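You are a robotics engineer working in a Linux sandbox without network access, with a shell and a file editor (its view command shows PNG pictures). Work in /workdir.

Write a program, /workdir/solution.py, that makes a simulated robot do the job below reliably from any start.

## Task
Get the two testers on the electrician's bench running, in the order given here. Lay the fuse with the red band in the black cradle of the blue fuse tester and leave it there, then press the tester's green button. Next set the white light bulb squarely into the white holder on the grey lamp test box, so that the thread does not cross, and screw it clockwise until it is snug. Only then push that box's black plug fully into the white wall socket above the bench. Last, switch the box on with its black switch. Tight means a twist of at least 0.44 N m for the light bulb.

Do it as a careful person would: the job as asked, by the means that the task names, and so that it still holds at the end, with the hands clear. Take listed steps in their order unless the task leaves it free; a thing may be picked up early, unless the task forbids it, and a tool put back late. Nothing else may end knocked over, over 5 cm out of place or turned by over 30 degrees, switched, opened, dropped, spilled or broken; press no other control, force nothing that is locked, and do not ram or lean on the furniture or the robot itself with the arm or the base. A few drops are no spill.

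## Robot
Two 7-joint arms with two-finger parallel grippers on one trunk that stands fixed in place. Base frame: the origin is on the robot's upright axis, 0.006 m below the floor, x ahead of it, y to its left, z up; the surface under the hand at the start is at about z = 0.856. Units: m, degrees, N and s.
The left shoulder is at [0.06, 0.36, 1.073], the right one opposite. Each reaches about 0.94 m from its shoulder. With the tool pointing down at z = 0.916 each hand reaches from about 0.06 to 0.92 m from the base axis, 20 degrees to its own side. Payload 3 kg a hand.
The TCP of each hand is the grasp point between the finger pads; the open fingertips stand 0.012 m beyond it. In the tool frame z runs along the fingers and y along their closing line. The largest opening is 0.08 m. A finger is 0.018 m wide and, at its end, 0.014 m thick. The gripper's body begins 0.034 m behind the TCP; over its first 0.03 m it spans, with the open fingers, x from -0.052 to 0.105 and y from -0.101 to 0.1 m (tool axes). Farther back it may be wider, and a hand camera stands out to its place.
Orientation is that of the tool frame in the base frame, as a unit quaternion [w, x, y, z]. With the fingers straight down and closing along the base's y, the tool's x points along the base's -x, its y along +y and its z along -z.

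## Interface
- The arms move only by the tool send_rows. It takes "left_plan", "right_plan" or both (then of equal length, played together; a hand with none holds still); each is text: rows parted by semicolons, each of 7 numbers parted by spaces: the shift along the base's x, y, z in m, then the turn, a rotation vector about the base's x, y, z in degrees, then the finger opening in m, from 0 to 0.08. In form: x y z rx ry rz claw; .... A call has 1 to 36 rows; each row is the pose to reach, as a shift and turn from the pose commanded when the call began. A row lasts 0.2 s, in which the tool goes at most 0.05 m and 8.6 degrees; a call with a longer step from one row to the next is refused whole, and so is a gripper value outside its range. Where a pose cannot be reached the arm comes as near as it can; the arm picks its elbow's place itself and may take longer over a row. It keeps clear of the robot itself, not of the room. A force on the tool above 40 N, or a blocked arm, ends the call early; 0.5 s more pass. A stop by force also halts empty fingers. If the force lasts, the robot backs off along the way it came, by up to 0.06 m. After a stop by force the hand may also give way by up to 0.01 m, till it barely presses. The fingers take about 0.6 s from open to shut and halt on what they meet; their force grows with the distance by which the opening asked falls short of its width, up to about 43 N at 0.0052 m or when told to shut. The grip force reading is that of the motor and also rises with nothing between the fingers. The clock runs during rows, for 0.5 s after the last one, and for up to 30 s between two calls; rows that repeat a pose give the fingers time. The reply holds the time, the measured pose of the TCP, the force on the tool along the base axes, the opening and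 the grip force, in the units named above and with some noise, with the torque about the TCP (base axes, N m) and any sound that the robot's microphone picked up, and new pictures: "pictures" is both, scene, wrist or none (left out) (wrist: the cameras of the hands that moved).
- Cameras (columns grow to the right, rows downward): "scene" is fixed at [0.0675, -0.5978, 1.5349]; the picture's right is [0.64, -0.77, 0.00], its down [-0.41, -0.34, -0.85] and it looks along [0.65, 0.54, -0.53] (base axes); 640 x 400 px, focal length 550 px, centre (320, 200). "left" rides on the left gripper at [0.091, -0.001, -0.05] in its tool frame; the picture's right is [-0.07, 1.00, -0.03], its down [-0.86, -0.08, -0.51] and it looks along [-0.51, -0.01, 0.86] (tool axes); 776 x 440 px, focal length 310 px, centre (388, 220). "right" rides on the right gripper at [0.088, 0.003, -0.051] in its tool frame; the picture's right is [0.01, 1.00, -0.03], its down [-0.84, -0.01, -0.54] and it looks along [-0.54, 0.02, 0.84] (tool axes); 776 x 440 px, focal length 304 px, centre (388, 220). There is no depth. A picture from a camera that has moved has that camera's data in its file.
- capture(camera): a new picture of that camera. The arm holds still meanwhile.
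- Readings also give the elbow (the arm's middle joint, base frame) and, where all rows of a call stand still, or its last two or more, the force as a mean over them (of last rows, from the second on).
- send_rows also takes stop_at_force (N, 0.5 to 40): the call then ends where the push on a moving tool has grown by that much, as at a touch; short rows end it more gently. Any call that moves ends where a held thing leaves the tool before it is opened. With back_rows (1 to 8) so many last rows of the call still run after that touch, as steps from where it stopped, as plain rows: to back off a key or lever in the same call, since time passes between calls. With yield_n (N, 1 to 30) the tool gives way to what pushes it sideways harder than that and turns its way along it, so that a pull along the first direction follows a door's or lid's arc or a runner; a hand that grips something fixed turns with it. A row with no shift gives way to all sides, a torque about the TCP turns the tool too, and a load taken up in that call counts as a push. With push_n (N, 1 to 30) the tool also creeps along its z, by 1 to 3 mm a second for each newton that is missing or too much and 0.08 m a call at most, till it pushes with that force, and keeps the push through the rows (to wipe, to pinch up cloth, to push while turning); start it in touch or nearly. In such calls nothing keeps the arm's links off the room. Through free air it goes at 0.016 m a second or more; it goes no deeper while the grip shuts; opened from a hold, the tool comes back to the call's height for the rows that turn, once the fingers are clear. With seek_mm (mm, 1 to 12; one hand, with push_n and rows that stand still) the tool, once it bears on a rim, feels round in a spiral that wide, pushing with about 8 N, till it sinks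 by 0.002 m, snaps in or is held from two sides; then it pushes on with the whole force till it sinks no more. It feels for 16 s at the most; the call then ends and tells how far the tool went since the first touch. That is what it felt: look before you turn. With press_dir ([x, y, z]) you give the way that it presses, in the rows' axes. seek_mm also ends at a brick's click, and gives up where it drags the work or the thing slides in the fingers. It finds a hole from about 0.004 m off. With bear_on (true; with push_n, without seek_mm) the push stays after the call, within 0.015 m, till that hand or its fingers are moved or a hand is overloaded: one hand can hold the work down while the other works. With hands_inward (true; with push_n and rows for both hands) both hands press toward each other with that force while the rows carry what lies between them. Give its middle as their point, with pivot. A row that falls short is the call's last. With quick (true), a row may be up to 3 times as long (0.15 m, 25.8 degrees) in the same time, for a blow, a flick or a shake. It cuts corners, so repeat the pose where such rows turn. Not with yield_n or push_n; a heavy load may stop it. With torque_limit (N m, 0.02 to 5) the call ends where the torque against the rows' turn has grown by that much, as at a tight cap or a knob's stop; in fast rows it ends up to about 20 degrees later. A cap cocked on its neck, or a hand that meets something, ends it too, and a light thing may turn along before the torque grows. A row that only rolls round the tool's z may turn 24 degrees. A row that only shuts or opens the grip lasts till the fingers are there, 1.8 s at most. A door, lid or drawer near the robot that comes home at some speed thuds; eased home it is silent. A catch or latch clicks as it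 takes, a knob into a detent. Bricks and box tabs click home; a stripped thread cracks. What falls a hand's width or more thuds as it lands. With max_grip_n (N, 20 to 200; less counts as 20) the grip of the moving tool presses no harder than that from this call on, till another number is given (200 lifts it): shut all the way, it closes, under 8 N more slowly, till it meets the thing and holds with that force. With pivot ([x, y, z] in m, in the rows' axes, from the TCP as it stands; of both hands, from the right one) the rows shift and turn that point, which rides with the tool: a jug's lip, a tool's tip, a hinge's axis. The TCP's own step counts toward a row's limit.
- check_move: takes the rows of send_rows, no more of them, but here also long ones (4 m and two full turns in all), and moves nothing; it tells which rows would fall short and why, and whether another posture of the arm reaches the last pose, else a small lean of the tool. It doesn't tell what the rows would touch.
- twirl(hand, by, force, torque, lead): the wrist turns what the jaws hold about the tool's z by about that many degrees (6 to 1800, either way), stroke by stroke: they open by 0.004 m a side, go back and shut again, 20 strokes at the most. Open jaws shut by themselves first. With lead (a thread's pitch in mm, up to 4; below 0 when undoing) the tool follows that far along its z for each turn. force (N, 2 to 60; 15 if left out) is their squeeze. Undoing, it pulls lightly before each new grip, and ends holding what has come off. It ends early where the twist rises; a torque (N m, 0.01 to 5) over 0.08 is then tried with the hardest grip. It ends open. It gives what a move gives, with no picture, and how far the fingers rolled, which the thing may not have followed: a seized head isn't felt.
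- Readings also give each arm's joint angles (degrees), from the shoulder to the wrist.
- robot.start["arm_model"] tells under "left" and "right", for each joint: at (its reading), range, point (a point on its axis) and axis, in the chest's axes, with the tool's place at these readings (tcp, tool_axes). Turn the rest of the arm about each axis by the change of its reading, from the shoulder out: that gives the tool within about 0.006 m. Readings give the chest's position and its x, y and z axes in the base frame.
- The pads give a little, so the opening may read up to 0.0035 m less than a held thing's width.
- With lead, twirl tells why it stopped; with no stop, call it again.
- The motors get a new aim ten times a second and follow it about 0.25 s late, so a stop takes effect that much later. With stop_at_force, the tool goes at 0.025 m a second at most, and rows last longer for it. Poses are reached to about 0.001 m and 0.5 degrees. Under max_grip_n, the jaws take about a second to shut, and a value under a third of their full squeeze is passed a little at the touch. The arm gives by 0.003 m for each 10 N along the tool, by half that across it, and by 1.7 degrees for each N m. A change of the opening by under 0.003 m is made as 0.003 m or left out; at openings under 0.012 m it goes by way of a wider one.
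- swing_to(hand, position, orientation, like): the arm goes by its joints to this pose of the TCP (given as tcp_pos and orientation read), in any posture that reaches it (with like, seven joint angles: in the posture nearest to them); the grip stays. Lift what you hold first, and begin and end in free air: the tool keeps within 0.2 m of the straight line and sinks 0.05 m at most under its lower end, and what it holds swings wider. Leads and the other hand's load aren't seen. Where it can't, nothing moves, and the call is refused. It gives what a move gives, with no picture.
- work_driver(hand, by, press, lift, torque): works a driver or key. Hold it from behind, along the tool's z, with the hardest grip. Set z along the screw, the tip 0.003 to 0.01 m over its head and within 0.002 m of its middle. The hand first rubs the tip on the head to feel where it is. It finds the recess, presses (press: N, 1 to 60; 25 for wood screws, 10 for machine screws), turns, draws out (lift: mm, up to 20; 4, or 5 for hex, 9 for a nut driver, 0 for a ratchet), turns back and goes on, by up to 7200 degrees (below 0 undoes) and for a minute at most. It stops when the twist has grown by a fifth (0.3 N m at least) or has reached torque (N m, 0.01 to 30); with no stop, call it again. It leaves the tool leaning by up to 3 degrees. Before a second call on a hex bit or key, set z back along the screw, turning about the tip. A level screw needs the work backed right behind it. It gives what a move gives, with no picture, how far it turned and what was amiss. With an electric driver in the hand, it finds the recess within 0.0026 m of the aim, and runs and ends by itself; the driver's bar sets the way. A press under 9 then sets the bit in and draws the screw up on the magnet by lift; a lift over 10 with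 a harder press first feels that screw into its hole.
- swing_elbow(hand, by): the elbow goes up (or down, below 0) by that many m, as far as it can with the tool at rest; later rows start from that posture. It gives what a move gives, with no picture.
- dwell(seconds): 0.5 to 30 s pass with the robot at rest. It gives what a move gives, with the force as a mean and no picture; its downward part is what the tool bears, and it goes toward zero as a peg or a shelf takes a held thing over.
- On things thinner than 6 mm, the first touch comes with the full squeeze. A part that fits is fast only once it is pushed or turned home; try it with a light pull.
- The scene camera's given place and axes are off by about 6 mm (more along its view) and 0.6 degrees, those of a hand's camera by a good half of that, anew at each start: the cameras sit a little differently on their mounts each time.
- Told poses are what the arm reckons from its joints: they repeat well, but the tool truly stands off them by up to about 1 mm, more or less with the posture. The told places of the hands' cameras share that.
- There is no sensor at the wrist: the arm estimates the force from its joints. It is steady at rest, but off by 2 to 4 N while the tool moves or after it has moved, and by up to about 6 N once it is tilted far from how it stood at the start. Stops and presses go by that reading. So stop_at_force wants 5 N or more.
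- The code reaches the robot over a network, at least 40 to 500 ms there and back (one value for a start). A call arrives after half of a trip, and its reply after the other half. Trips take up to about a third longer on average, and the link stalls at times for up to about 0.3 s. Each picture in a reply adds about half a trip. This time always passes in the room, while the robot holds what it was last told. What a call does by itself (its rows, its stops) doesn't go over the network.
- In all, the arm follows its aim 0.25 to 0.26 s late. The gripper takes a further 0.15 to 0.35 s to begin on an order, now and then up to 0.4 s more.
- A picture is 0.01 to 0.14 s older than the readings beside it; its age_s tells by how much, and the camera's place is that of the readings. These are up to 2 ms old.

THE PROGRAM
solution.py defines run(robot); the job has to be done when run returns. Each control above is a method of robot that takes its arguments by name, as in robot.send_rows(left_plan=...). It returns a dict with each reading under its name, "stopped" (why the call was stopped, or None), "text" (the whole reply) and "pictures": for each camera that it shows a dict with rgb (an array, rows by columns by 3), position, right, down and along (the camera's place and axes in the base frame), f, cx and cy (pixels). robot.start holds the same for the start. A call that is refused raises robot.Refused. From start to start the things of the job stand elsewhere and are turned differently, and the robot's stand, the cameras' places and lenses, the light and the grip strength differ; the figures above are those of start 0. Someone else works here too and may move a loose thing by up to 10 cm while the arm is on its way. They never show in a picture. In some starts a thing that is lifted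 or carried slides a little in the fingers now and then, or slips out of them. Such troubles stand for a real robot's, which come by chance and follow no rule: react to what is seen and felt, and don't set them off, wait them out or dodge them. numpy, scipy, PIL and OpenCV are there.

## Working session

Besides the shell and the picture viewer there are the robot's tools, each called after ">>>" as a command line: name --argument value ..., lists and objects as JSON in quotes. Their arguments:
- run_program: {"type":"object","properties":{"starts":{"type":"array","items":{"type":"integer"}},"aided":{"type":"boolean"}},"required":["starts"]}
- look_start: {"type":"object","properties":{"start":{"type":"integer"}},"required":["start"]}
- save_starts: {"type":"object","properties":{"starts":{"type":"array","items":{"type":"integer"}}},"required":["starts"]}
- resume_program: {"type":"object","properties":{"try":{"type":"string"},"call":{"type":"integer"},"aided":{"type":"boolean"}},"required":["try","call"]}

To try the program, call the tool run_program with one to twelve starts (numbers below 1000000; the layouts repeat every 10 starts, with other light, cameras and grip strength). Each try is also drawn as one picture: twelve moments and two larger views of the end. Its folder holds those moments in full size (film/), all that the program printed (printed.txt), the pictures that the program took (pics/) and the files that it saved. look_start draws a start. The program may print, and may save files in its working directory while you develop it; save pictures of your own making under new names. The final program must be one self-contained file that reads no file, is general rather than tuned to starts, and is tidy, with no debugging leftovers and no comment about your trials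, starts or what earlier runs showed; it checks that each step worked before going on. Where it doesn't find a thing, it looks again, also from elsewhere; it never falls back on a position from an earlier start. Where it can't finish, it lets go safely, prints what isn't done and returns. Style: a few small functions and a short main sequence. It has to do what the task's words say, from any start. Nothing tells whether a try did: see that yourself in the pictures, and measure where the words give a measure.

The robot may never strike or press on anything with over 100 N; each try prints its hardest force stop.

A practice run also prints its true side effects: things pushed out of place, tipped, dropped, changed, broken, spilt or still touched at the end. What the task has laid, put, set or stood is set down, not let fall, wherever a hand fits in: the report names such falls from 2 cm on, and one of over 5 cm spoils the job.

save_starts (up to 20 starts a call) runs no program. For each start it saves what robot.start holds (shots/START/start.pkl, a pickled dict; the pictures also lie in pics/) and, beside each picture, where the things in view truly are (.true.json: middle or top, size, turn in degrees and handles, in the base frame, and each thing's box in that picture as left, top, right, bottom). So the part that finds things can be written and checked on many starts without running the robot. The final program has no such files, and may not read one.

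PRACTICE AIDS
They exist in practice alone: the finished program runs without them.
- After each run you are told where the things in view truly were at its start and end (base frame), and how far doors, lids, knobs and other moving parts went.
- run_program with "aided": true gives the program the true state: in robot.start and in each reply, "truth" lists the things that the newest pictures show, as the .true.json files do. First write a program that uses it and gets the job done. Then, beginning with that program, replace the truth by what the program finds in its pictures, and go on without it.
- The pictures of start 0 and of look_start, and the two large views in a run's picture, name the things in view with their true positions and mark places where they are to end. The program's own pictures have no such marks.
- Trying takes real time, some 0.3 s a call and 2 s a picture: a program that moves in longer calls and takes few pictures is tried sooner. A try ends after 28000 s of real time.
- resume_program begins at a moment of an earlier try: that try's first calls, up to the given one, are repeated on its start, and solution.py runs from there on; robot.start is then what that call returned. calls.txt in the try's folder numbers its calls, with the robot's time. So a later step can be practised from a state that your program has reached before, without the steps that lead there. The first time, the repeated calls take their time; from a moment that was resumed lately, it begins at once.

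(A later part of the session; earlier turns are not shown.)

```bash
cd /workdir && cat dev/src/d_bench.py
```

```text
# ---------------------------------------------------------------- the bench

# Blocks to keep clear of, from the bench top below the socket: x into the wall, y to the left.
FURNITURE = {
    "bench": ((-0.58, -0.35, -0.5), (0.05, 0.97, 0)),
    "back wall": ((0.04, -1, -1), (1, 2, 2)),
    "side wall": ((-2, -1.5, -1), (1, -0.39, 2)),
    "drawer cabinet": ((-0.185, 0.14, 0.35), (0.1, 0.76, 0.64)),
    "parts bin": ((-0.52, -0.265, 0), (-0.31, -0.1, 0.072)),
    "socket plates": ((-0.54, 0.015, 0), (-0.325, 0.185, 0.02)),
    "back boxes": ((-0.54, 0.22, 0), (-0.357, 0.406, 0.035)),
    "junction boxes": ((-0.16, 0.464, 0), (0.05, 0.74, 0.028)),
    "tape rolls": ((-0.205, 0.745, 0), (0.05, 0.97, 0.04)),
}
TRUNK = ((-0.3, -0.25, 0), (0.12, 0.25, 1.2))
LOOKOUTS = {"left": [(-0.35, 0.57), (-0.25, 0.4), (-0.45, 0.7)], "right": [(-0.2, 0.2), (-0.15, -0.05), (-0.25, 0.35)]}


class Bench:
    """What is known of the workplace. One arm works at it while the other one rests."""

    def __init__(self, robot):
        self.arm, self.idle = Arm(robot, "right"), Arm(robot, "left")
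        self.lookouts = {side: cycle(spots) for side, spots in LOOKOUTS.items()}
        self.ground = None
        self.frames = {}
        self.margin = MARGIN
        self.missed = defaultdict(list)
        self.screwed = 0

    def use(self, side):
        if self.arm.side != side:
            self.park()
            self.arm, self.idle = self.idle, self.arm
        return self.arm

    def park(self):
        self.begin([Option(0, [rest_pose(self.arm)])])

    def furniture(self, *without):
        return [(self.ground, *corners) for name, corners in FURNITURE.items() if name not in without]

    def blocks(self, *without):
        """All that the arm has to keep clear of, the given things left out."""
        limbs = self.idle.body([self.idle.joints])[0, :, :3]
        blocks = [(UPRIGHT, *TRUNK), (UPRIGHT, limbs.min(0) - 0.07, limbs.max(0) + 0.07)]
        things = [thing.blocks(frame) for thing, frame in self.frames.items() if thing not in without]
        return sum(things, blocks + self.furniture(*without))

    def begin(self, options, *without, **demands):
        """Choose one of the options, in which the given things may be touched, and swing to its first pose."""
        option, posture = self.arm.choose(options, self.blocks(*without), **{"margin": self.margin} | demands)
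        self.swing_to(posture)
        if not self.arm.load and option.opening != self.arm.opening:
            self.arm.grip(option.opening)
        return option

    def swing_to(self, posture):
        """Swing to a posture: close to things or low over the bench only near the ends, and within the cord's reach."""
        def measure(postures):
            spheres = arm.body(postures)
            return arm.chain.forward(postures)[7], gaps(spheres, blocks), (spheres @ BOTTOM).min(1)

        def lack(postures, rigour):
            tools, room, height = measure(postures)
            away = np.float32(rigour * length(place(tools[:, None] - ends)))
            floor = np.minimum(end_room, end_room.min((0, 2), keepdims=True).clip(float(0.012 - 0.0012 / rigour)))
            least_room = np.min(floor[:, None] + (0.12 * away[..., None] - 0.001), 2, initial=0.03)
            least_height = np.min(end_height - 0.02 * (1 - rigour ** 2) + away / 2, 1, initial=self.ground[2, 3] + 0.15)
            lacks = [*(least_room - room).max(0).T, (least_height - height) / 3]
            if load is PLUG:
                lacks.append(self.cord_strain(tools @ inverse(grip), ends @ inverse(grip), rigour))
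            return length(np.maximum(0, lacks).T)

        arm, (load, grip) = self.arm, self.arm.load or (None, None)
        blocks = self.blocks(load)
        if self.screwed and BOX in self.frames:  # a plan may count on nudging the bulb, but a swing must not hit it
            blocks += BULB.blocks(self.frames[BOX] @ HOLDER)
        ends, end_room, end_height = measure([arm.joints, posture])
        arm.swing(joint_line(arm.route(posture, lack), 0.45 if load else 0.9))

    def cord_strain(self, plugs, reached, rigour=0):
        """By how much these frames of the plug might overstretch the cord, given some that it does reach."""
        span = partial(cord_span, self.frames[BOX])
        return span(plugs) - max(CORD_LENGTH - 0.09 * rigour, *span(reached) + 0.004)

    def allows(self, plan, frames=(), spare=0):
        """Whether a plan could be made with this much room to spare, if things had these other frames."""
        imagined = copy(self)
        imagined.frames, imagined.margin = self.frames | dict(frames), self.margin + spare
        try:
            plan(imagined)
        except Blocked:
            return False
        return True

    def look_at(self, target, distance, pitch, count, *without):
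        """Pictures of a place from different sides."""
        tools = {(side, rise, far): pose(target) @ lean(side, pitch + rise) @ stand_off(distance + far)
                 for side, rise, far in product(range(-75, 91, 15), range(-15, 46, 15), (0, 0.05, 0.1))}
        eyes = {key: apply(tool, CAMERA) - target for key, tool in tools.items()}
        blocks, views = self.blocks(*without), []
        hidden = {key: clearance(balls(target + np.outer(np.linspace(0.25, 1, 16), eye)), blocks) < 0.02
                  for key, eye in eyes.items()}
        for _ in range(count):
            options = []
            for (side, rise, far), tool in tools.items():
                apart = min([55] + [angle(eyes[side, rise, far], place(view.camera) - target) for view in views])
                cost = abs(side + 20) / 90 + abs(rise) / 40 + 12 * far - apart / 20 + 4 * hidden[side, rise, far]
                options.append(Option(cost, [tool]))
            self.begin(options, wanted=0.04)
            views.append(self.arm.look())
        return views

    def notice(self, things, views, middle, reach):
        """Note where the pictures show these things, within reach of a place; amid clutter only if beyond doubt."""
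        def in_the_open(frame):
            return clearance(balls([place(frame)]), self.furniture("bench")) > 0.004

        def red_band(frame):
            return any(any(view.tint_at(apply(frame, [(0, 0, 0.009)]), RED) > 0.55) for view in views)

        middle = apply(inverse(self.ground), middle)[:2]
        low, high = np.clip([middle - reach, middle + reach], (-0.55, -0.3), (-0.02, 0.92))
        if self.screwed and BOX in self.frames and BULB not in things:
            for view in views:
                view.hide(apply(self.frames[BOX] @ HOLDER, BULB.shape.main[:, :3]))
        for thing in things:
            known = [self.frames.pop(thing)] if thing in self.frames else []
            guesses = [*known, *filter(in_the_open, thing.guesses(views, self.ground, low, high))]
            match = guesses and thing.fit(views, guesses)
            if guesses and thing is PLUG and reach < 0.1:  # its cord may hold it any way up
                match = thing.fit(views, [match.frame @ pose(axes=axes) for axes in ALL_WAYS_UP])
            if (match and match.score() > (thing.lookalike if in_the_open(match.frame) else 1.1)
                    and (thing is not FUSE or red_band(match.frame))):
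                self.frames[thing] = match.frame

    def survey(self, *things):
        """Look over the arm's side of the bench till these things are found."""
        for _ in LOOKOUTS[self.arm.side]:
            missing = [thing for thing in things if thing not in self.frames]
            if missing:
                middle = apply(self.ground, (*next(self.lookouts[self.arm.side]), 0.1))
                self.notice(missing, self.look_at(middle, 0.33, 0, 2), middle, 0.28)

    def locate(self, thing, pitch=0, count=2, beside=()):
        """Find a thing and measure from close by where it is, and which other things lie beside it."""
        for distance, rise in ((0.2, 0), (0.2, 15), (0.25, 30)):
            self.survey(thing)
            if thing in self.frames:
                middle = place(self.frames[thing])
                self.notice([thing, *beside], self.look_at(middle, distance, pitch + rise, count, thing), middle, 0.057)
                if thing in self.frames and length(place(self.frames[thing]) - middle) < 0.04:
                    return self.frames[thing]
        raise Failed(f"the {thing.name} is nowhere to be seen")

    def confirm(self, thing, view):
        """A thing's frame as corrected by one more picture, which has to show it still there."""
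        match = thing.shape.fit(self.frames[thing], [view], np.minimum(thing.slack, (2, 2, 1, 0.5, 0.5, 1)), 14)
        if match.support < 0.25:
            raise Failed(f"the {thing.name} is no longer where it was")
        return match.frame


def rest_pose(arm):
    return shift(0.34, 0.42 if arm.side == "left" else -0.42, 1.25) @ lean(0, 15)


def stand_off(distance):
    """The tool's shift from a place that its camera sees from this distance, clear of the fingers."""
    return shift(*distance * np.array([0.42, 0, -0.91]) - CAMERA)


# ---------------------------------------------------------------- carrying

def raised(frame, by):
    return shift(z=by) @ frame


def grips_from(frame, headings, pitches, opening, back=0.05, cost=0):
    """Ways to bring the fingers round a frame's origin."""
    holds = [(frame @ lean(side, pitch), cost + abs(pitch) / 40) for side, pitch in product(headings, pitches)]
    return [Option(cost, [hold @ shift(z=-back), hold], opening, hold) for hold, cost in holds]


def with_leeway(grips, offsets=((0, 0, 0),), skews=((0, 0, 0),)):
    """Each grip's variants with the hand a little off and askew, the plainest first."""
    changes = sorted(((length(offset) / 0.008) ** 2 + length(skew) / 8, offset, skew)
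                     for offset, skew in product(offsets, skews))
    return [[Option(cost + extra, pose(offset) @ poses @ turn(*skew), opening, pose(offset) @ hold @ turn(*skew))
             for extra, offset, skew in changes] for cost, poses, opening, hold, _ in grips]


def corner_grips(side, cost):
    """Ways to take the plug across two of its corners."""
    return with_leeway(grips_from(shift(z=0.004), (side, side + 180), PITCHES, 0.074, cost=cost),
                       [(0, 0, 0), (0, 0, 0.007)], product((0, -7, 7), [0], [0]))


def end_grips(side, cost):
    """Ways to take the plug by its ends, beside the sleeve; the fingers come in sideways and push a cord aside."""
    grips = []
    for pitch, roll in product(range(-35, 41, 5), (0, 180)):
        spots = turn(z=side) @ shift(0.0165, 0, 0.003 + pitch / 6000) @ [shift(0.014, 0, 0.012), UPRIGHT]
        beside, hold = spots @ lean(0, pitch, roll)
        grips.append([Option(cost + abs(pitch) / 40, [beside @ shift(z=-0.04), beside, hold], 0.052, hold)])
    return grips


def rough_grips(plug):
    """Ways to take the plug by whatever faces the fingers; good enough to tow it into the open."""
    return with_leeway(grips_from(inverse(plug) @ pose(place(plug)), range(0, 360, 15), PITCHES, 0.07, cost=20))


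def squared(hold):
    """What becomes of a skewed hold on the plug's sides once the squeeze has set them flat against the pads."""
    skew = np.degrees(np.cross(hold[:3, 1], (np.sign(hold[0, 1]), 0, 0)))
    return pose(place(hold), (turn(*skew) @ hold)[:3, :3]) if length(skew) < 20 else hold


PITCHES = range(-50, 51, 10)
FUSE_GRIPS = with_leeway(grips_from(shift(z=0.007), (0, 180), PITCHES, 0.028)
                         + grips_from(shift(z=0.007), (90, 270), PITCHES, 0.06, cost=1))
BULB_GRIPS = with_leeway(grips_from(UPRIGHT, range(0, 360, 30), range(0, 71, 10), 0.08, 0.07))
LYING_BULB_GRIPS = with_leeway(
    grip for (z, opening), spin in product([(-0.01, 0.068), (-0.069, 0.036)], range(0, 360, 8))
    for grip in grips_from(turn(z=spin) @ shift(0.005, 0, z) @ turn(y=90), (0, 180), range(-45, 46, 15), opening))
LYING_PLUG_GRIPS = with_leeway(grip for tilt in (-120, -90, -75, -60, 60, 75, 90, 120)
                               for grip in grips_from(turn(y=tilt) @ shift(z=0.02), (0, 180), [0], 0.052, cost=8))
SIDE_GRIPS = with_leeway(grips_from(shift(z=0.004), (90, 270), range(-60, 61, 10), 0.05),
                         product([0], (0, -0.012, 0.012), (0, 0.007)),
                         [*product((0, -7, 7), [0], (0, -10, 10)), (-14, 0, 0), (14, 0, 0)])


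@dataclass
class Errand:
    """A thing to be taken with one of the grips and brought to its place by one of the ways in."""
    thing: Thing
    grips: list
    ways: list

    def way_out(self, bench, tool, hold):
        """Lift; a plug beside the switch is then drawn past it and away, or its cord might raise the lever."""
        lifted = raised(tool, 0.012)
        if self.thing is PLUG:
            spots = apply(bench.frames[BOX] @ SWITCH, [(0, -0.03, 0), (-0.05, -0.07, 0), (-0.04, -0.11, 0)])
            to_lever, *moves = spots - apply(lifted @ inverse(hold), SLEEVE)
            if length(to_lever) < 0.1:
                return [lifted, *(pose(move * (1, 1, 0)) @ lifted for move in moves)]
        return [lifted]

    def risk(self, bench, hold):
        """A cost for a grip that comes in along the cord, or is much like one that has missed."""
        palm, *others = place([hold, *bench.missed[self.thing]] @ shift(z=-0.05))
        along_cord = 2500 * min(0, palm[1]) ** 2 if self.thing is PLUG else 0
        return along_cord + sum(max(0, 4 - 130 * length(palm - other)) for other in others)

    def free_grips(self, bench):
        """Those variants of the grips that leave the hand more room than the plainer ones."""
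        frame, blocks = bench.frames[self.thing], bench.blocks(self.thing)
        for variants in self.grips:
            widest = -1
            for grip in variants:
                gap = hand_clearance(frame @ grip.poses, grip.opening, blocks)
                if gap > max(widest + 0.001, bench.margin):
                    yield grip._replace(cost=grip.cost + self.risk(bench, grip.hold), poses=frame @ grip.poses)
                widest = max(widest, gap)
                if not -0.03 < widest < 0.015:
                    break

    def options(self, bench):
        for cost, poses, opening, hold, _ in self.free_grips(bench):
            poses = [*poses, *self.way_out(bench, poses[-1], hold)]
            for way in self.ways:
                settled = way.poses[::-1] @ squared(hold) if self.thing is PLUG else []
                yield Option(cost + way.cost, poses, opening, hold, [*way.poses @ hold, *settled])

    def plan(self, bench, dearest=np.inf):
        blocks = bench.blocks(self.thing)
        bench.arm.choose(self.options(bench), blocks, patience=0, dearest=dearest, margin=bench.margin)

    def plan_plainly(self, bench):
        least = min(variants[0].cost for variants in self.grips)
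        plain = [variants[:4] for variants in self.grips if variants[0].cost < least + 2]
        replace(self, grips=plain).plan(bench, least + LONG_WAY)

    def fetch(self, bench, once_lifted=lambda bench: None):
        """Pick the thing up and carry it."""
        arm, thing, way = bench.arm, self.thing, bench.begin(self.options(bench), self.thing)
        via, goal = bench.confirm(thing, arm.look()) @ [inverse(bench.frames[thing]) @ way.poses[1], way.hold]
        bench.missed[thing].append(way.hold)  # till it has proved to hold
        if arm.feel(goal, 9, via) and length(place(goal - arm.tool)) > 0.005:
            raise Failed(f"something is in the way of the {thing.name}")
        arm.grip(0)
        arm.load = thing, way.hold
        arm.move(*self.way_out(bench, arm.aim, way.hold), step=0.005)
        once_lifted(bench)
        way_in = self.carry(bench)
        bench.missed[thing].pop()
        return way_in

    def carry(self, bench):
        """Swing the thing to the start of the best way in, anew if it turns in the fingers, and return that way."""
        arm = bench.arm
        check_load(arm)
        for margin in (-0.002, -0.012, -0.012):
            grip = arm.load[1]
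            options = [Option(way.cost, way.poses @ grip, arm.width + 0.01) for way in self.ways]
            if self.thing is PLUG:
                unwind(bench, arm.choose(options, bench.blocks(PLUG), margin=margin)[1])
            way = bench.begin(options, self.thing, margin=margin)
            check_load(arm)
            if length(difference(grip, arm.load[1])[1]) < 8:
                break
        return way.poses @ inverse(grip)


def check_load(arm):
    """See how the load sits between the fingers; return its match and the picture with it blanked out."""
    (thing, grip), view = arm.load, arm.look()
    if arm.width < 0.012:
        raise Failed(f"the {thing.name} is not in the hand")
    match = thing.fit_in_hand(view, arm.tool, squared(grip) if thing is PLUG and arm.width < 0.0368 else grip)
    arm.load = thing, inverse(match.frame) @ arm.tool
    view.hide(apply(match.frame, thing.shape.samples[:, :3]))
    return match, view


def insert(bench, target, seat, short):
    """Ease the load along its axis into a seat on the target, trying round it while it stops too short."""
    arm, thing, seat = bench.arm, bench.arm.load[0], inverse(bench.frames[target]) @ seat
    for tried, aside in enumerate([(0, 0, 0), (0, 0, 0), *lathe([(0.005 if thing is PLUG else 0.002, 0)], 6)]):
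        match, view = check_load(arm)
        if match.support < 0.22:
            raise Failed(f"the {thing.name} sits askew in the hand")
        seen = bench.confirm(target, view)  # less exact, but a try may have moved the target
        goal = (seen if tried else bench.frames[target]) @ seat @ pose(aside)
        if length(difference(match.frame, goal)[1]) > 15:
            Errand(thing, [], [Option(0, goal @ [shift(z=0.028), shift(z=0.009)])]).carry(bench)
        arm.move(goal @ shift(z=0.026) @ arm.load[1], step=0.005, degrees=3)
        touched = arm.feel(goal @ shift(z=-0.0075) @ arm.load[1], 6)
        if thing is PLUG:
            arm.push([arm.aim] * 2, -goal[:3, 2], 12, seek_mm=6)
            check_load(arm)
        reached = inverse(goal) @ arm.tool @ inverse(arm.load[1])
        if touched and reached[2, 3] < short and reached[2, 2] > 0.98 and (thing is not PLUG or rock_home(arm)):
            return
        arm.move(goal @ shift(z=0.028 - reached[2, 3]) @ reached @ arm.load[1], step=0.005)
    raise Failed(f"the {thing.name} does not go into the {target.name}")


def rock_home(arm):
    """Rock the plug on its pins under a firm push, wider each time; tell whether it snaps in or is held sideways."""
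    for degrees in (2.5, 4):
        pins = arm.aim @ inverse(arm.load[1]) @ shift(z=-0.02)
        tilts = [*lathe([(degrees, 0)] * 2, 12), (0, 0, 0)]
        arm.push([pins @ turn(*tilt) @ inverse(pins) @ arm.aim for tilt in tilts], -pins[:3, 2], 30)
        if "snap" in arm.sounds:
            return True
    arm.grip(0)
    middle = arm.aim
    held = arm.feel(middle @ shift(y=0.006), 10)
    arm.move(middle)
    return held


def let_go(bench):
    thing, grip = bench.arm.load
    bench.frames[thing], bench.arm.load = bench.arm.tool @ inverse(grip), None
    withdraw(bench, thing)


def withdraw(bench, *without):
    """Open the fingers a little and draw them back from what they were at."""
    arm, options = bench.arm, []
    arm.grip(min(0.08, arm.width + 0.016))
    for back, up in product((0.07, 0.05, 0.03), (0, 0.02, -0.02)):
        end = raised(arm.aim @ shift(z=-back), up)
        room = min(0.04, clearance(balls([place(end)]), bench.blocks()))
        options.append(Option(10 * abs(up) - 20 * back - 200 * room, [end], arm.width))
    try:
        way, _ = arm.choose(options, bench.blocks(*without), from_here=True, margin=-0.003, wanted=0.01)
        arm.move(*way.poses, step=0.015)
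    except Blocked:
        arm.feel(arm.aim @ shift(z=-0.04), 10)


def press(bench, thing, spot, pitches, forces, sound):
    """Push with shut fingers on a spot of a thing, harder each time till the sound comes; tell whether it did."""
    arm, frame, spot = bench.arm, bench.frames[thing], raised(spot, 0.012)
    way = bench.begin(grips_from(frame @ spot, range(0, 360, 30), pitches, 0, 0.035), thing)
    frame, touch = bench.confirm(thing, arm.look()), inverse(frame) @ way.poses[1]
    arm.move(frame @ raised(touch, 0.012), step=0.01)
    arm.sounds = ""
    for force in forces:
        if sound not in arm.sounds:
            arm.feel(frame @ raised(touch, -0.024), force)
    arm.move(frame @ raised(touch, 0.012), way.poses[0], step=0.01)
    return sound in arm.sounds


# ---------------------------------------------------------------- making way

def cord_span(box, plugs):
    """How much cord it takes from the box to frames of the plug, round the box's corner if need be."""
    x, y, z = (place(inverse(box) @ plugs @ pose(SLEEVE)) - CORD).T
    corner = np.copysign(0.08, y) * np.clip(np.minimum(-x, 0.08 - z) / 0.04, 0, 1)
    return np.abs(corner) + np.sqrt(x ** 2 + (y - corner) ** 2 + z ** 2)


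def bearing(bench, plug):
    """By how many degrees a frame of the plug has to turn for its sleeve to face where the cord leaves the box."""
    return heading(apply(turn(z=90) @ inverse(plug) @ bench.frames[BOX], CORD))


def shed_the_cord(bench):
    """Turn the lifted plug to face the box, no farther from it than now, so that a cord across it slides off."""
    arm, away, outlet = bench.arm, bearing(bench, bench.frames[PLUG]), apply(bench.frames[BOX], CORD)
    if abs(away) < 70 or arm.width < 0.039:
        return
    out, blocks, options = place(bench.frames[PLUG]) - outlet, bench.blocks(PLUG), []
    for side, rise, roll in product(range(-60, 61, 20), (25, 40, 55, 70), range(-60, 61, 30)):
        plug = pose(outlet) @ turn(z=heading(out) + side - 90) @ turn(x=rise) @ shift(y=length(out)) @ turn(y=roll)
        tool = plug @ turn(z=np.copysign(abs(away) - 80, -away)) @ arm.load[1]
        if clearance(swept(PLUG.surface(), line([arm.aim, tool]) @ inverse(arm.load[1])), blocks) > 0.008:
            options.append(Option((abs(side) + rise / 2 + abs(roll)) / 60, [tool], arm.width))
    with suppress(Blocked):
        arm.move(*arm.choose(options, blocks, from_here=True, margin=-0.002)[0].poses, step=0.01, degrees=5)


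def unwind(bench, posture):
    """If the hand has to turn the long way to a posture, let it do so while it points along the plug's slack cord."""
    arm, outlet, options = bench.arm, pose(apply(bench.frames[BOX], CORD)), []
    if arm.chain.winding(*arm.joints) @ arm.chain.winding(*posture) > 0:
        return
    for side, pitch, roll, far in product(range(-90, 91, 45), (10, 30, 50), range(0, 360, 30), (0.12, 0.16)):
        tools = outlet @ lean(side, pitch, roll) @ shift(z=-far) @ [turn(z=more) for more in (0, 140, 280)]
        options += [Option(pitch / 40 + 50 * (far - 0.12), poses, arm.width) for poses in (tools, tools[::-1])]
    arm.move(*bench.begin(options, dearest=LONG_WAY).poses)


def open_places(bench, thing, reach=1, degrees=0, upright=True):
    """Frames near its present one in which a thing could rest freely, upright or else as now; the handiest first."""
    frame, blocks, spheres, ends = bench.frames[thing], bench.blocks(thing, "bench"), thing.surface(), []
    rest = turn(z=heading(frame[:, 0])) if upright else pose(axes=frame[:3, :3])
    height = -apply(rest, thing.shape.samples[:, :3])[:, 2].min()
    spots = apply(bench.ground, lattice((-0.27, -0.2, height), (-0.06, 0.8, height), 0.03))
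    for spot, more in product(spots[length(spots - place(frame)) < reach], range(-degrees, degrees + 1, 15)):
        end = pose(spot) @ turn(z=more) @ rest
        gap = clearance(swept(spheres, [end]), blocks)
        if gap > 0.015:
            ends.append((60 * length(spot - place(frame)) ** 2 + abs(more) / 60 + 0.4 / (gap + 0.02), end))
    return [end for _, end in sorted(ends, key=itemgetter(0))]


def ways_down(ends, cost=0):
    return [Option(cost + rank / 4, [raised(end, 0.02), raised(end, 0.005)]) for rank, end in enumerate(ends)]


def set_down(bench):
    bench.arm.feel(raised(bench.arm.aim, -0.026), 6)
    let_go(bench)


def make_way(bench, errand, thing, grips, places):
    """While an errand is blocked, move the thing to where it is not, if possible even if the thing springs back."""
    def works(end):
        return bench.allows(errand.plan_plainly, {thing: end}, 0.005)

    def doubts(end):
        short = line([end, bench.frames[thing]], 0.01, 4)
        spares = [short[len(short) // 6], short[len(short) // 3], end @ turn(z=15), end @ turn(z=-15)]
        return sum(not works(spare) for spare in spares)

    side = bench.arm.side
    for _ in range(3):
        if bench.allows(errand.plan):
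            return
        ends = sorted(islice(filter(works, places()), 12), key=doubts)
        stopovers = bench.arm.random.permutation(places())[:12] if thing is errand.thing else []
        bench.use("right")
        Errand(thing, grips, ways_down(ends) + ways_down(stopovers, 40)).fetch(bench)
        set_down(bench)
        bench.locate(thing, 10, 3)
        bench.use(side)


def recover(bench):
    """After a mishap, put back what the hand holds and draw it back."""
    arm = bench.arm
    if arm.load:
        arm.grip(0)
    if arm.load and arm.width > 0.012:
        thing = arm.load[0]
        ways_back = ways_down(bench.frames[thing] @ [turn(z=more) for more in (0, 10, -10)])
        with suppress(Blocked):
            Errand(thing, [], ways_back + ways_down(open_places(bench, thing, 0.1, 90), 6)).carry(bench)
        set_down(bench)
    arm.load = None
    if arm.opening < arm.width - 0.005 or bench.frames and clearance(balls([place(arm.tool)]), bench.blocks()) < 0.03:
        withdraw(bench, FUSE, BULB, PLUG)
```

```bash
cd /workdir && cat dev/src/e_steps.py; cat dev/src/b_vision.py
```

```text
# ---------------------------------------------------------------- the steps

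SNUG = 0.68  # N m: the twist that is asked for, and the noise of its reading on top


def find_the_bench(bench):
    """Draw both hands back, check their cameras and find the wall socket, from which the room is laid out."""
    def lookout(arm, y):
        return shift(y=y) @ rest_pose(arm) @ turn(*arm.random.uniform(-1, 1, 3) * (0, 5, 12))

    views = []
    for arm in (bench.idle, bench.arm):
        arm.move(lookout(arm, 0))
        arm.calibrate()
    for y in (-0.12, 0.05, 0.22):
        bench.arm.move(lookout(bench.arm, y))
        views.append(bench.arm.look())
    match = SOCKET.fit(views, SOCKET.guesses(views, shift(z=0.856), (0.6, -1), (1.2, 0.2)))
    if not match:
        raise Failed("the wall socket is nowhere to be seen")
    bench.frames[SOCKET], bench.ground = match.frame, raised(match.frame, -0.17)
    bench.notice([BOX, BULB, PLUG], views, place(bench.ground), 0.6)
    bench.survey(BOX, BULB, PLUG)
    bench.ground = raised(bench.locate(SOCKET, 35, 3), -0.17)


def ways_to_cradle(tester):
    return [Option(0, [raised(tester @ CRADLE @ turn(z=end), up) for up in (0.03, 0.009)]) for end in (0, 180)]


def lay_the_fuse(bench):
    def in_cradle():
        fuse = inverse(bench.frames[TESTER] @ CRADLE) @ bench.locate(FUSE, beside=(BLUE_FUSE, YELLOW_FUSE))
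        return np.all(np.abs(place(fuse)) < (0.007, 0.011, 0.0045)) and abs(fuse[2, 0]) < 0.12

    arm, errand = bench.use("left"), Errand(FUSE, FUSE_GRIPS, ways_to_cradle(bench.locate(TESTER)))
    if in_cradle():
        return
    make_way(bench, errand, BULB, BULB_GRIPS, lambda: open_places(bench, BULB))
    insert(bench, TESTER, raised(errand.fetch(bench)[-1], -0.009), 0.012)
    arm.move(raised(arm.aim, 0.001))
    let_go(bench)
    if not in_cradle():
        raise Failed("the fuse does not lie in the cradle")


def press_the_button(bench):
    if not press(bench, TESTER, UPRIGHT, [0], (10, 20, 32), "click"):
        raise Failed("the button does not click")


def ways_to_holder(box):
    """Ways to lower the bulb into the holder and to turn it there by a stroke."""
    return [Option(60 / stroke, box @ HOLDER @ turn(z=side) @ [shift(z=0.03), UPRIGHT, turn(z=-stroke)])
            for side, stroke in product(range(0, 360, 30), (70, 50, 35))]


def reach_for_the_bulb(bench, ways):
    """Bring the open hand before the seated bulb; return the poses that take it through the last leg of a way."""
    options = [Option(way.cost + grip.cost, [*way.poses[-2] @ grip.poses, way.poses[-1] @ grip.hold])
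               for way, (grip,) in product(ways, BULB_GRIPS)]
    return bench.begin(options, BULB).poses[1:]


def twist(arm, start, end, press):
    """Grip the bulb, press it down and turn it toward a pose till it resists; return by how many degrees."""
    arm.move(start)
    arm.grip(0)
    arm.move(raised(start, -press))
    arm.play(line([arm.aim, raised(end, -press - 0.001)], degrees=2), torque_limit=SNUG)
    turned = length(difference(start, arm.tool)[1])
    arm.grip(0.074)
    return turned


def screw(bench, start, end):
    """Turn the bulb in strokes till it resists from the start of one. Pressing keeps the box from turning along."""
    for _ in range(20):
        turned = twist(bench.arm, start, end, 0.008 if bench.screwed else 0.001)
        bench.screwed += turned
        if turned < 7:
            break
    else:
        raise Failed("the bulb does not get snug")
    if bench.screwed < 140:
        while bench.screwed > -30:
            bench.screwed -= max(10, twist(bench.arm, end, start, -0.001))
        bench.screwed = 0
        raise Failed("the bulb's thread was crossed")


def fit_the_bulb(bench):
    arm, ways = bench.use("right"), ways_to_holder(bench.locate(BOX))
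    bulb = bench.locate(BULB, 15)
    if bulb[2, 2] > 0.95:
        bench.frames[BULB] = pose(place(bulb))
    if bench.screwed:
        start, end = reach_for_the_bulb(bench, ways[:3])
    else:
        errand = Errand(BULB, BULB_GRIPS, ways)
        make_way(bench, errand, BULB, LYING_BULB_GRIPS, lambda: open_places(bench, BULB, 0.3, 180, upright=False))
        _, seat, turned = errand.fetch(bench)
        insert(bench, BOX, seat, 0.006)
        bulb = bench.frames[BULB] = pose(place(arm.aim @ inverse(arm.load[1])))
        arm.load, start, end = None, arm.aim, bulb @ inverse(seat) @ turned @ inverse(bulb) @ arm.aim
    screw(bench, start, end)
    withdraw(bench, BULB)


def plug_places(bench):
    """Where the plug could stand, leaning as now or upright; first where its springy cord changes least."""
    def change(end):
        bend = length(apply((inverse(end) - inverse(plug)) @ bench.frames[BOX], CORD))
        return bend + length(place(end - plug)) / 3 + angle(end[2, :3], plug[2, :3]) / 1000

    plug, home = bench.frames[PLUG], bench.frames[SOCKET] @ PLUGGED
    ends = open_places(bench, PLUG, 0.14, 90) + open_places(bench, PLUG, 0.14, 90, upright=False)
    return sorted((end for end in ends if bench.cord_strain(end, (plug, home)) < 0), key=change)


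def nudged_bulb(bench, errand):
    """The bulb where it leaves room for an errand, or at least before the socket: the box slides aside at a touch."""
    bulbs = [pose(give * bench.ground[:3, 1]) @ bench.frames[BOX] @ HOLDER for give in (0, 0.018, -0.018)]
    for plan, bulb in product((errand.plan_plainly, errand.plan), bulbs):
        if bench.allows(plan, {BULB: bulb}):
            return bulb
    return max(bulbs, key=lambda bulb: min(0.06, abs((inverse(bench.ground) @ bulb)[1, 3])))


def fetch_the_plug(bench):
    """Bring the plug before the socket, by way of a handier place if need be."""
    errand = Errand(PLUG, SIDE_GRIPS, [Option(0, bench.frames[SOCKET] @ PLUGGED @ [shift(z=0.028), shift(z=0.005)])])
    bench.frames[BULB] = nudged_bulb(bench, errand)
    away, up = bearing(bench, bench.frames[PLUG]), bench.frames[PLUG][2]
    free = up[0] if abs(up[0]) > 0.7 else -away  # the side that is clear of the bench, or else of the passing cord
    corner, side = (40, 0) if free > 0 else (-40, 180)
    if abs(away) > 63 and (up[2] < 0.99 or bench.missed[PLUG] or not bench.allows(errand.plan)):
        errand.grips = SIDE_GRIPS + corner_grips(corner, -8) + end_grips(side, -8)
    elif not bench.allows(errand.plan):
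        errand.grips = SIDE_GRIPS + end_grips(0, 1) + end_grips(180, 1)
    grips = SIDE_GRIPS + corner_grips(corner, 2.5) + end_grips(side, 3.5) + corner_grips(-corner, 7)
    grips += LYING_PLUG_GRIPS + rough_grips(bench.frames[PLUG])
    make_way(bench, errand, PLUG, grips, lambda: plug_places(bench))
    errand.fetch(bench, shed_the_cord)


def plug_in(bench):
    def proud():
        """By how much the plug stands out of the socket."""
        plug = inverse(bench.frames[SOCKET] @ PLUGGED) @ bench.locate(PLUG, 25, 3)
        return plug[2, 3] if length(place(plug)) < 0.02 else np.inf

    if proud() == np.inf:
        fetch_the_plug(bench)
        bench.arm.sounds = ""
        insert(bench, SOCKET, bench.frames[SOCKET] @ PLUGGED, 0.015)
        let_go(bench)
    if "snap" not in bench.arm.sounds or proud() > 0.003:
        if proud() < np.inf:
            press(bench, PLUG, shift(z=0.012), (-44, -32, -20, 20, 32, 44), [38], "snap")
        if proud() > 0.003:
            raise Failed("the plug is not fully in")


def ways_to_switch(box):
    """Ways to pinch the lever and raise it by turning the hand about its pivot."""
    ways = []
    for pitch, roll, twist in product(range(15, 56, 5), (0, 180), (0, -15, 15)):
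        pinch = turn(x=25) @ shift(y=-0.025) @ turn(y=twist) @ turn(x=-25) @ lean(90, pitch, roll)
        poses = [pinch @ shift(z=-0.05), *(turn(x=-up) @ pinch for up in range(0, 37, 9))]
        poses.append(shift(y=-0.04, z=0.01) @ poses[-1])
        ways.append(Option(abs(pitch - 40) / 40 + abs(twist) / 10, box @ SWITCH @ poses, 0.03))
    return ways


def plan_switching(bench):
    bench.arm.choose(ways_to_switch(bench.frames[BOX]), bench.blocks(), margin=bench.margin, patience=0)


def ways_to_slide(bench):
    """Small moves of the bulb, and of the box with it, that free the switch; clockwise, so that it stays tight."""
    box, blocks = bench.frames[BOX], bench.blocks(BOX, BULB, "bench")
    for move, spin in product(lathe([(0.02, 0), (0.033, 0)], 10), (5, 14, 25)):
        end = box @ shift(0.04) @ pose(move) @ turn(z=-spin) @ shift(-0.04)
        if (clearance(swept(BOX.surface(), [end]), blocks) > 0.008 and cord_span(end, bench.frames[PLUG]) < CORD_LENGTH
                and bench.allows(plan_switching, {BOX: end, BULB: end @ HOLDER}, 0.005)):
            yield Option(100 * length(move) + spin / 10, [box @ HOLDER, end @ HOLDER])


def slide_the_box(bench):
    start, end = reach_for_the_bulb(bench, ways_to_slide(bench))
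    bench.arm.move(start)
    bench.arm.grip(0)
    bench.arm.feel(end, 15)
    withdraw(bench, BULB)
    bench.frames[BULB] = bench.locate(BOX, 20) @ HOLDER


def switch_on(bench):
    def lit():
        bulb = place(bench.frames[BOX] @ HOLDER)
        return any(view.glows(bulb) for view in bench.look_at(bulb, 0.25, 20, 2, BULB))

    if BOX in bench.frames and lit():
        return
    bench.frames[BULB] = bench.locate(BOX, 20) @ HOLDER
    if not bench.allows(plan_switching):
        slide_the_box(bench)
    way = bench.begin(ways_to_switch(bench.frames[BOX]))
    bench.arm.feel(way.poses[1], 8)
    bench.arm.grip(0)
    bench.arm.move(*way.poses[2:-1], step=0.003, degrees=4)
    bench.arm.grip(way.opening)
    bench.arm.move(way.poses[-1], step=0.01)
    if not lit():
        raise Failed("the bulb does not light")


def persist(step, bench, attempts=8):
    """Try a step till it works, with a tighter fit where it finds no way; return what went wrong if it never does."""
    bench.margin = MARGIN
    for _ in range(attempts):
        try:
            recover(bench)
            return step(bench)
        except Blocked as error:
            trouble, bench.margin = error, max(-2 * MARGIN, bench.margin - MARGIN)
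        except Exception as error:  # whatever it was, the hand has to let go safely
            trouble = error
    return trouble


STEPS = [find_the_bench, lay_the_fuse, press_the_button, fit_the_bulb, plug_in, switch_on]


def run(robot):
    bench = Bench(robot)
    for number, step in enumerate(STEPS):
        trouble = persist(step, bench)
        if trouble:
            print(f"Not done, as {trouble}:", ", ".join(left.__name__.replace("_", " ") for left in STEPS[number:]))
            break
    persist(Bench.park, bench)
# ---------------------------------------------------------------- vision

LIGHT, RED, BLUE = np.eye(3)
FINGER_TIP = lattice((-0.009, 0, -0.012), (0.009, 0.014, 0.012))
FINGER_ROOT = lattice((-0.01, 0.008, -0.04), (0.01, 0.026, -0.02))


def fingers(opening, shape):
    one = shape + (0, opening / 2, 0)
    return [one, one * (1, -1, 1)]


def blur(picture, width):
    return cv2.GaussianBlur(picture, (0, 0), width)


class View:
    """A picture as three tints: brightness, red against green, and blue against yellow."""

    def __init__(self, picture, camera):
        self.camera, self.focal = camera, picture["f"]
        self.centre = np.array([picture["cx"], picture["cy"]]) - 0.5
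        red, green, blue = np.moveaxis(picture["rgb"] / np.median(picture["rgb"][::4, ::4], axis=(0, 1)), 2, 0)
        light = (red + green + blue) / 3
        colours = np.dstack([red - green, blue - (red + green) / 2]) / (light[..., None] + 0.15)
        self.tints = np.float32(np.dstack([blur(2 * np.sqrt(light), 0.6), blur(colours, 1)]))

    def project(self, points):
        local = apply(inverse(self.camera), points)
        return self.centre + self.focal * local[..., :2] / np.maximum(local[..., 2:], 0.01)

    def sample(self, pixels):
        """The tints at an n x m array of pixels; NaN where nothing is seen."""
        if pixels.size == 0:
            return np.zeros((*pixels.shape[:2], 3))
        return cv2.remap(self.tints, np.float32(pixels), None, cv2.INTER_LINEAR, borderValue=(np.nan,) * 3)

    def tint_at(self, points, tint):
        """How strong a tint is at those of the points that are seen."""
        strengths = self.sample(self.project(points)[None])[0] @ tint
        return strengths[np.isfinite(strengths)]

    def glows(self, middle):
        """Whether the glass round a place is bright and without any shading."""
        light = self.tint_at(middle + lathe([(0.014, -0.005), (0.014, 0.012)]), LIGHT)
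        return len(light) > 20 and light.mean() > 2.3 and light.std() < 0.01 * light.mean()

    def hide(self, points):
        cv2.fillConvexPoly(self.tints, cv2.convexHull(np.int32(self.project(points))), (np.nan,) * 3)


def part(points, tint, spacing=0.002, bare=lambda normal: True, shiny=False):
    """Samples along the edges of a convex part that stands out from its surround by the tint, if shiny either way.

    A sample holds its place, the edge's direction, the normals of the faces on either side
    (zero for a face that isn't bare), the tint, a weight and whether it is shiny.
    """
    hull, samples = ConvexHull(points), []
    normals = np.array([normal * bare(normal) for normal in hull.equations[:, :3]])
    for face, corner in product(np.flatnonzero(normals.any(1)), range(3)):
        inner, start, end = points[np.roll(hull.simplices[face], -corner)]
        normal, beyond = normals[face], normals[hull.neighbors[face, corner]]
        if normal @ beyond < 0.9999:
            along = (end - start) * np.sign(np.cross(end - start, normal) @ (start - inner))
            count = int(length(along) / spacing) + 1
            samples += [np.r_[start + (end - start) * (n + 0.5) / count, along, normal, beyond, tint,
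                              length(along) / spacing / count, shiny] for n in range(count)]
    return np.array(samples)


class Match(namedtuple("Match", "evidence support frame")):
    """A fitted frame, with the sum and the share of its outline that lies on edges; true if convincing."""

    def __bool__(self):
        return bool(self.evidence > (12 if self.support > 0.45 else 40))

    def score(self):
        return self.support + self.evidence / 200


def best_of(matches):
    return max(matches, key=lambda match: match.evidence)


class Shape:
    """A thing's looks: its parts, and the convex body that hides those behind it (if plain, also those before it)."""

    def __init__(self, body, main, *parts, plain=False):
        self.planes = ConvexHull(body).equations + (0, 0, 0, 0.0005)
        self.main, self.samples, self.plain = main, np.vstack([main, *parts]), plain

    def outline(self, eye, samples):
        """Those samples that show on an outline from a place, and the directions out of it."""
        sight = eye - samples[:, :3]
        front, beyond = (np.einsum("ij,ij->i", samples[:, n:n + 3], sight) > 0 for n in (6, 9))
        samples = samples[front & ~beyond]
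        start, end = (points @ self.planes[:, :3].T + self.planes[:, 3] for points in (samples[:, :3], eye))
        crossing = start / (start - end + 1e-12)
        enters = np.where(start > end, crossing, -1 if self.plain else 0).max(1)
        samples = samples[enters >= np.where(start > end, 1, crossing).min(1)]
        outward = np.cross(unit(samples[:, :3] - eye), unit(samples[:, 3:6]))
        samples[:, 15] *= np.minimum(1, 1.25 * length(outward))  # an edge that is seen end on tells little
        return samples, unit(outward)

    def edges(self, frame, view, reach):
        """Look for edges up to reach pixels beside the outline.

        Gives for each sample: how its outline moves with the six freedoms of the frame,
        the edge's offset, the edge's strength (0 to 1) and the sample's weight.
        """
        camera = inverse(frame) @ view.camera
        samples, outward = self.outline(place(camera), self.samples)
        points, rays = samples[:, :3], samples[:, :3] - place(camera)
        outward /= length(outward @ camera[:3, :2])[:, None]
        motion = outward * (view.focal / (rays @ camera[:3, 2]))[:, None]
        steps = np.arange(-reach - 1.5, reach + 1.6, 0.5)
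        pixels = view.project(apply(frame, points))[:, None] + steps[:, None] * (outward @ camera[:3, :2])[:, None]
        profiles = np.sum(view.sample(pixels) * samples[:, None, 12:15], 2)
        seen = np.isfinite(profiles[:, np.abs(steps) <= 2]).all(1)
        drops = profiles[seen, :-4] - profiles[seen, 4:]
        drops = np.where(samples[seen, 16:], np.abs(drops), drops)
        before, drop, after, steps = drops[:, :-2], drops[:, 1:-1], drops[:, 2:], steps[3:-3]
        peaks = np.where((drop > before) & (drop >= after), np.maximum(drop, 0), 0)
        offsets = steps + np.where(peaks > 0, (after - before) / (8 * drop - 4 * before - 4 * after + 1e-6), 0)
        best = np.arange(len(drop)), np.argmax(np.tanh(peaks / 2) / (1 + (steps / reach) ** 2), 1)
        motion = np.c_[motion, np.cross(points, motion)]
        return motion[seen], offsets[best], np.minimum(peaks[best], 1), samples[seen, 15]

    def fit(self, frame, views, slack, widest=8, axes=np.eye(3)):
        """Move the frame till the outline lies on edges; slack (mm, degrees) is its freedom along the axes."""
        modes, moved = np.kron(np.eye(2), axes) * np.r_[np.divide(slack[:3], 1000), np.radians(slack[3:])], np.zeros(6)
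        for reach in np.geomspace(max(widest, 8), 2, 7).round():
            motion, offsets, strengths, weights = map(
                np.concatenate, zip(*(self.edges(frame, view, reach) for view in views)))
            motion, step = motion @ modes, np.zeros(6)
            for scale in (reach, reach / 2, reach / 3):
                trust = weights * strengths / (1 + ((offsets - motion @ step) / scale) ** 2) ** 2 / 2
                step = np.linalg.solve((motion.T * trust) @ motion + np.eye(6), (motion.T * trust) @ offsets - moved)
            moved, step = moved + step, modes @ step
            frame = frame @ shift(*step[:3]) @ turn(*np.degrees(step[3:]))
        agreement = weights @ (strengths / (1 + offsets ** 4))
        return Match(agreement - 0.35 * weights.sum(), agreement / (weights.sum() + 10), frame)


@dataclass(eq=False)
class Thing:
    name: str
    shape: Shape
    grain: float  # the step of a search for it
    rests: list  # the heights and turns in which it may lie
    slack: tuple  # how far it may be off such a rest, in mm and degrees
    bulk: list  # the corners of blocks that enclose it, in mm
    lookalike: float = 0  # the score that other things may reach with its shape
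    play: float = 1  # how readily it turns between the fingers, in degrees

    def blocks(self, frame):
        return [(frame, *MM * np.array(corners)) for corners in self.bulk]

    def surface(self):
        return balls(np.vstack([lattice(*MM * np.array(corners), 0.03) for corners in self.bulk]))

    def contrast(self, frame, view, offsets):
        """How well the main part stands out from its surround, with the frame shifted by each offset."""
        samples, outward = self.shape.outline(place(inverse(frame) @ view.camera), self.shape.main)
        if len(samples) == 0:
            return np.zeros(len(offsets))
        spread = np.searchsorted(np.cumsum(samples[:, 15]), np.linspace(0, 0.95, 20) * samples[:, 15].sum())
        inside, outside = (view.sample(view.project(offsets[:, None] + apply(frame, probes[spread])))
                           for probes in (samples[:, :3] + way * self.grain * outward for way in (-1, 1)))
        steps = np.tanh((inside - outside) @ samples[0, 12:15] / 2)
        return np.where(np.isfinite(steps), steps, 0.3).mean(1)

    def guesses(self, views, ground, low, high):
        """The likeliest frames within a rectangle on the ground frame."""
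        offsets = lattice((-0.06, -0.06, 0), (0.06, 0.06, 0), self.grain)
        for height, turned in self.rests:
            frames = [ground @ pose(middle) @ turned for middle in lattice((*low, height), (*high, height), 0.115)]
            scores = np.array([sum(self.contrast(frame, view, offsets) for view in views) for frame in frames])
            for tile in np.argsort(-scores.max(1))[:2 + len(frames) // 20]:
                yield pose(offsets[scores[tile].argmax()]) @ frames[tile]

    def fit(self, views, guesses):
        """The best match that one of the guessed frames leads to, whichever way round."""
        matches = []
        for frame in guesses:
            scale = max(view.focal / length(place(frame - view.camera)) for view in views)
            matches.append(self.shape.fit(frame, views, self.slack, 1.5 * self.grain * scale))
        frames = [match.frame for match in sorted(matches, key=lambda match: -match.evidence)[:4]]
        frames += [frames[0] @ turn(z=yaw) for yaw in (90, 180, 270)]
        return best_of(self.shape.fit(frame, views, self.slack) for frame in frames)

    def fit_in_hand(self, view, tool, grip):
        """The match between the fingers: as gripped, give or take its play, unless it clearly has moved."""
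        def likelihood(match):
            slide, pivot = difference(tool, match.frame @ grip)
            return match.score() - 10 * length(slide) - length(pivot) / 130 / self.play

        fit = partial(self.shape.fit, views=[view], axes=grip[:3, :3])
        changes = product(lattice((-0.007, 0, -0.007), (0.007, 0, 0.007), 0.007), range(-28, 29, 14))
        stayed = best_of(fit(tool @ inverse(grip), slack=(1.1, 0.7, 1.1, 0.7, self.play, 0.7), widest=widest)
                         for widest in (8, 20))
        moved = max((fit(tool @ pose(slide) @ turn(y=pivot) @ inverse(grip), slack=(4, 1.5, 4, 3, 5, 3), widest=20)
                     for slide, pivot in changes), key=likelihood)
        gain = likelihood(moved) - likelihood(stayed)
        return moved if gain * self.play > 0.3 * likelihood(stayed) + 0.07 else stayed
```

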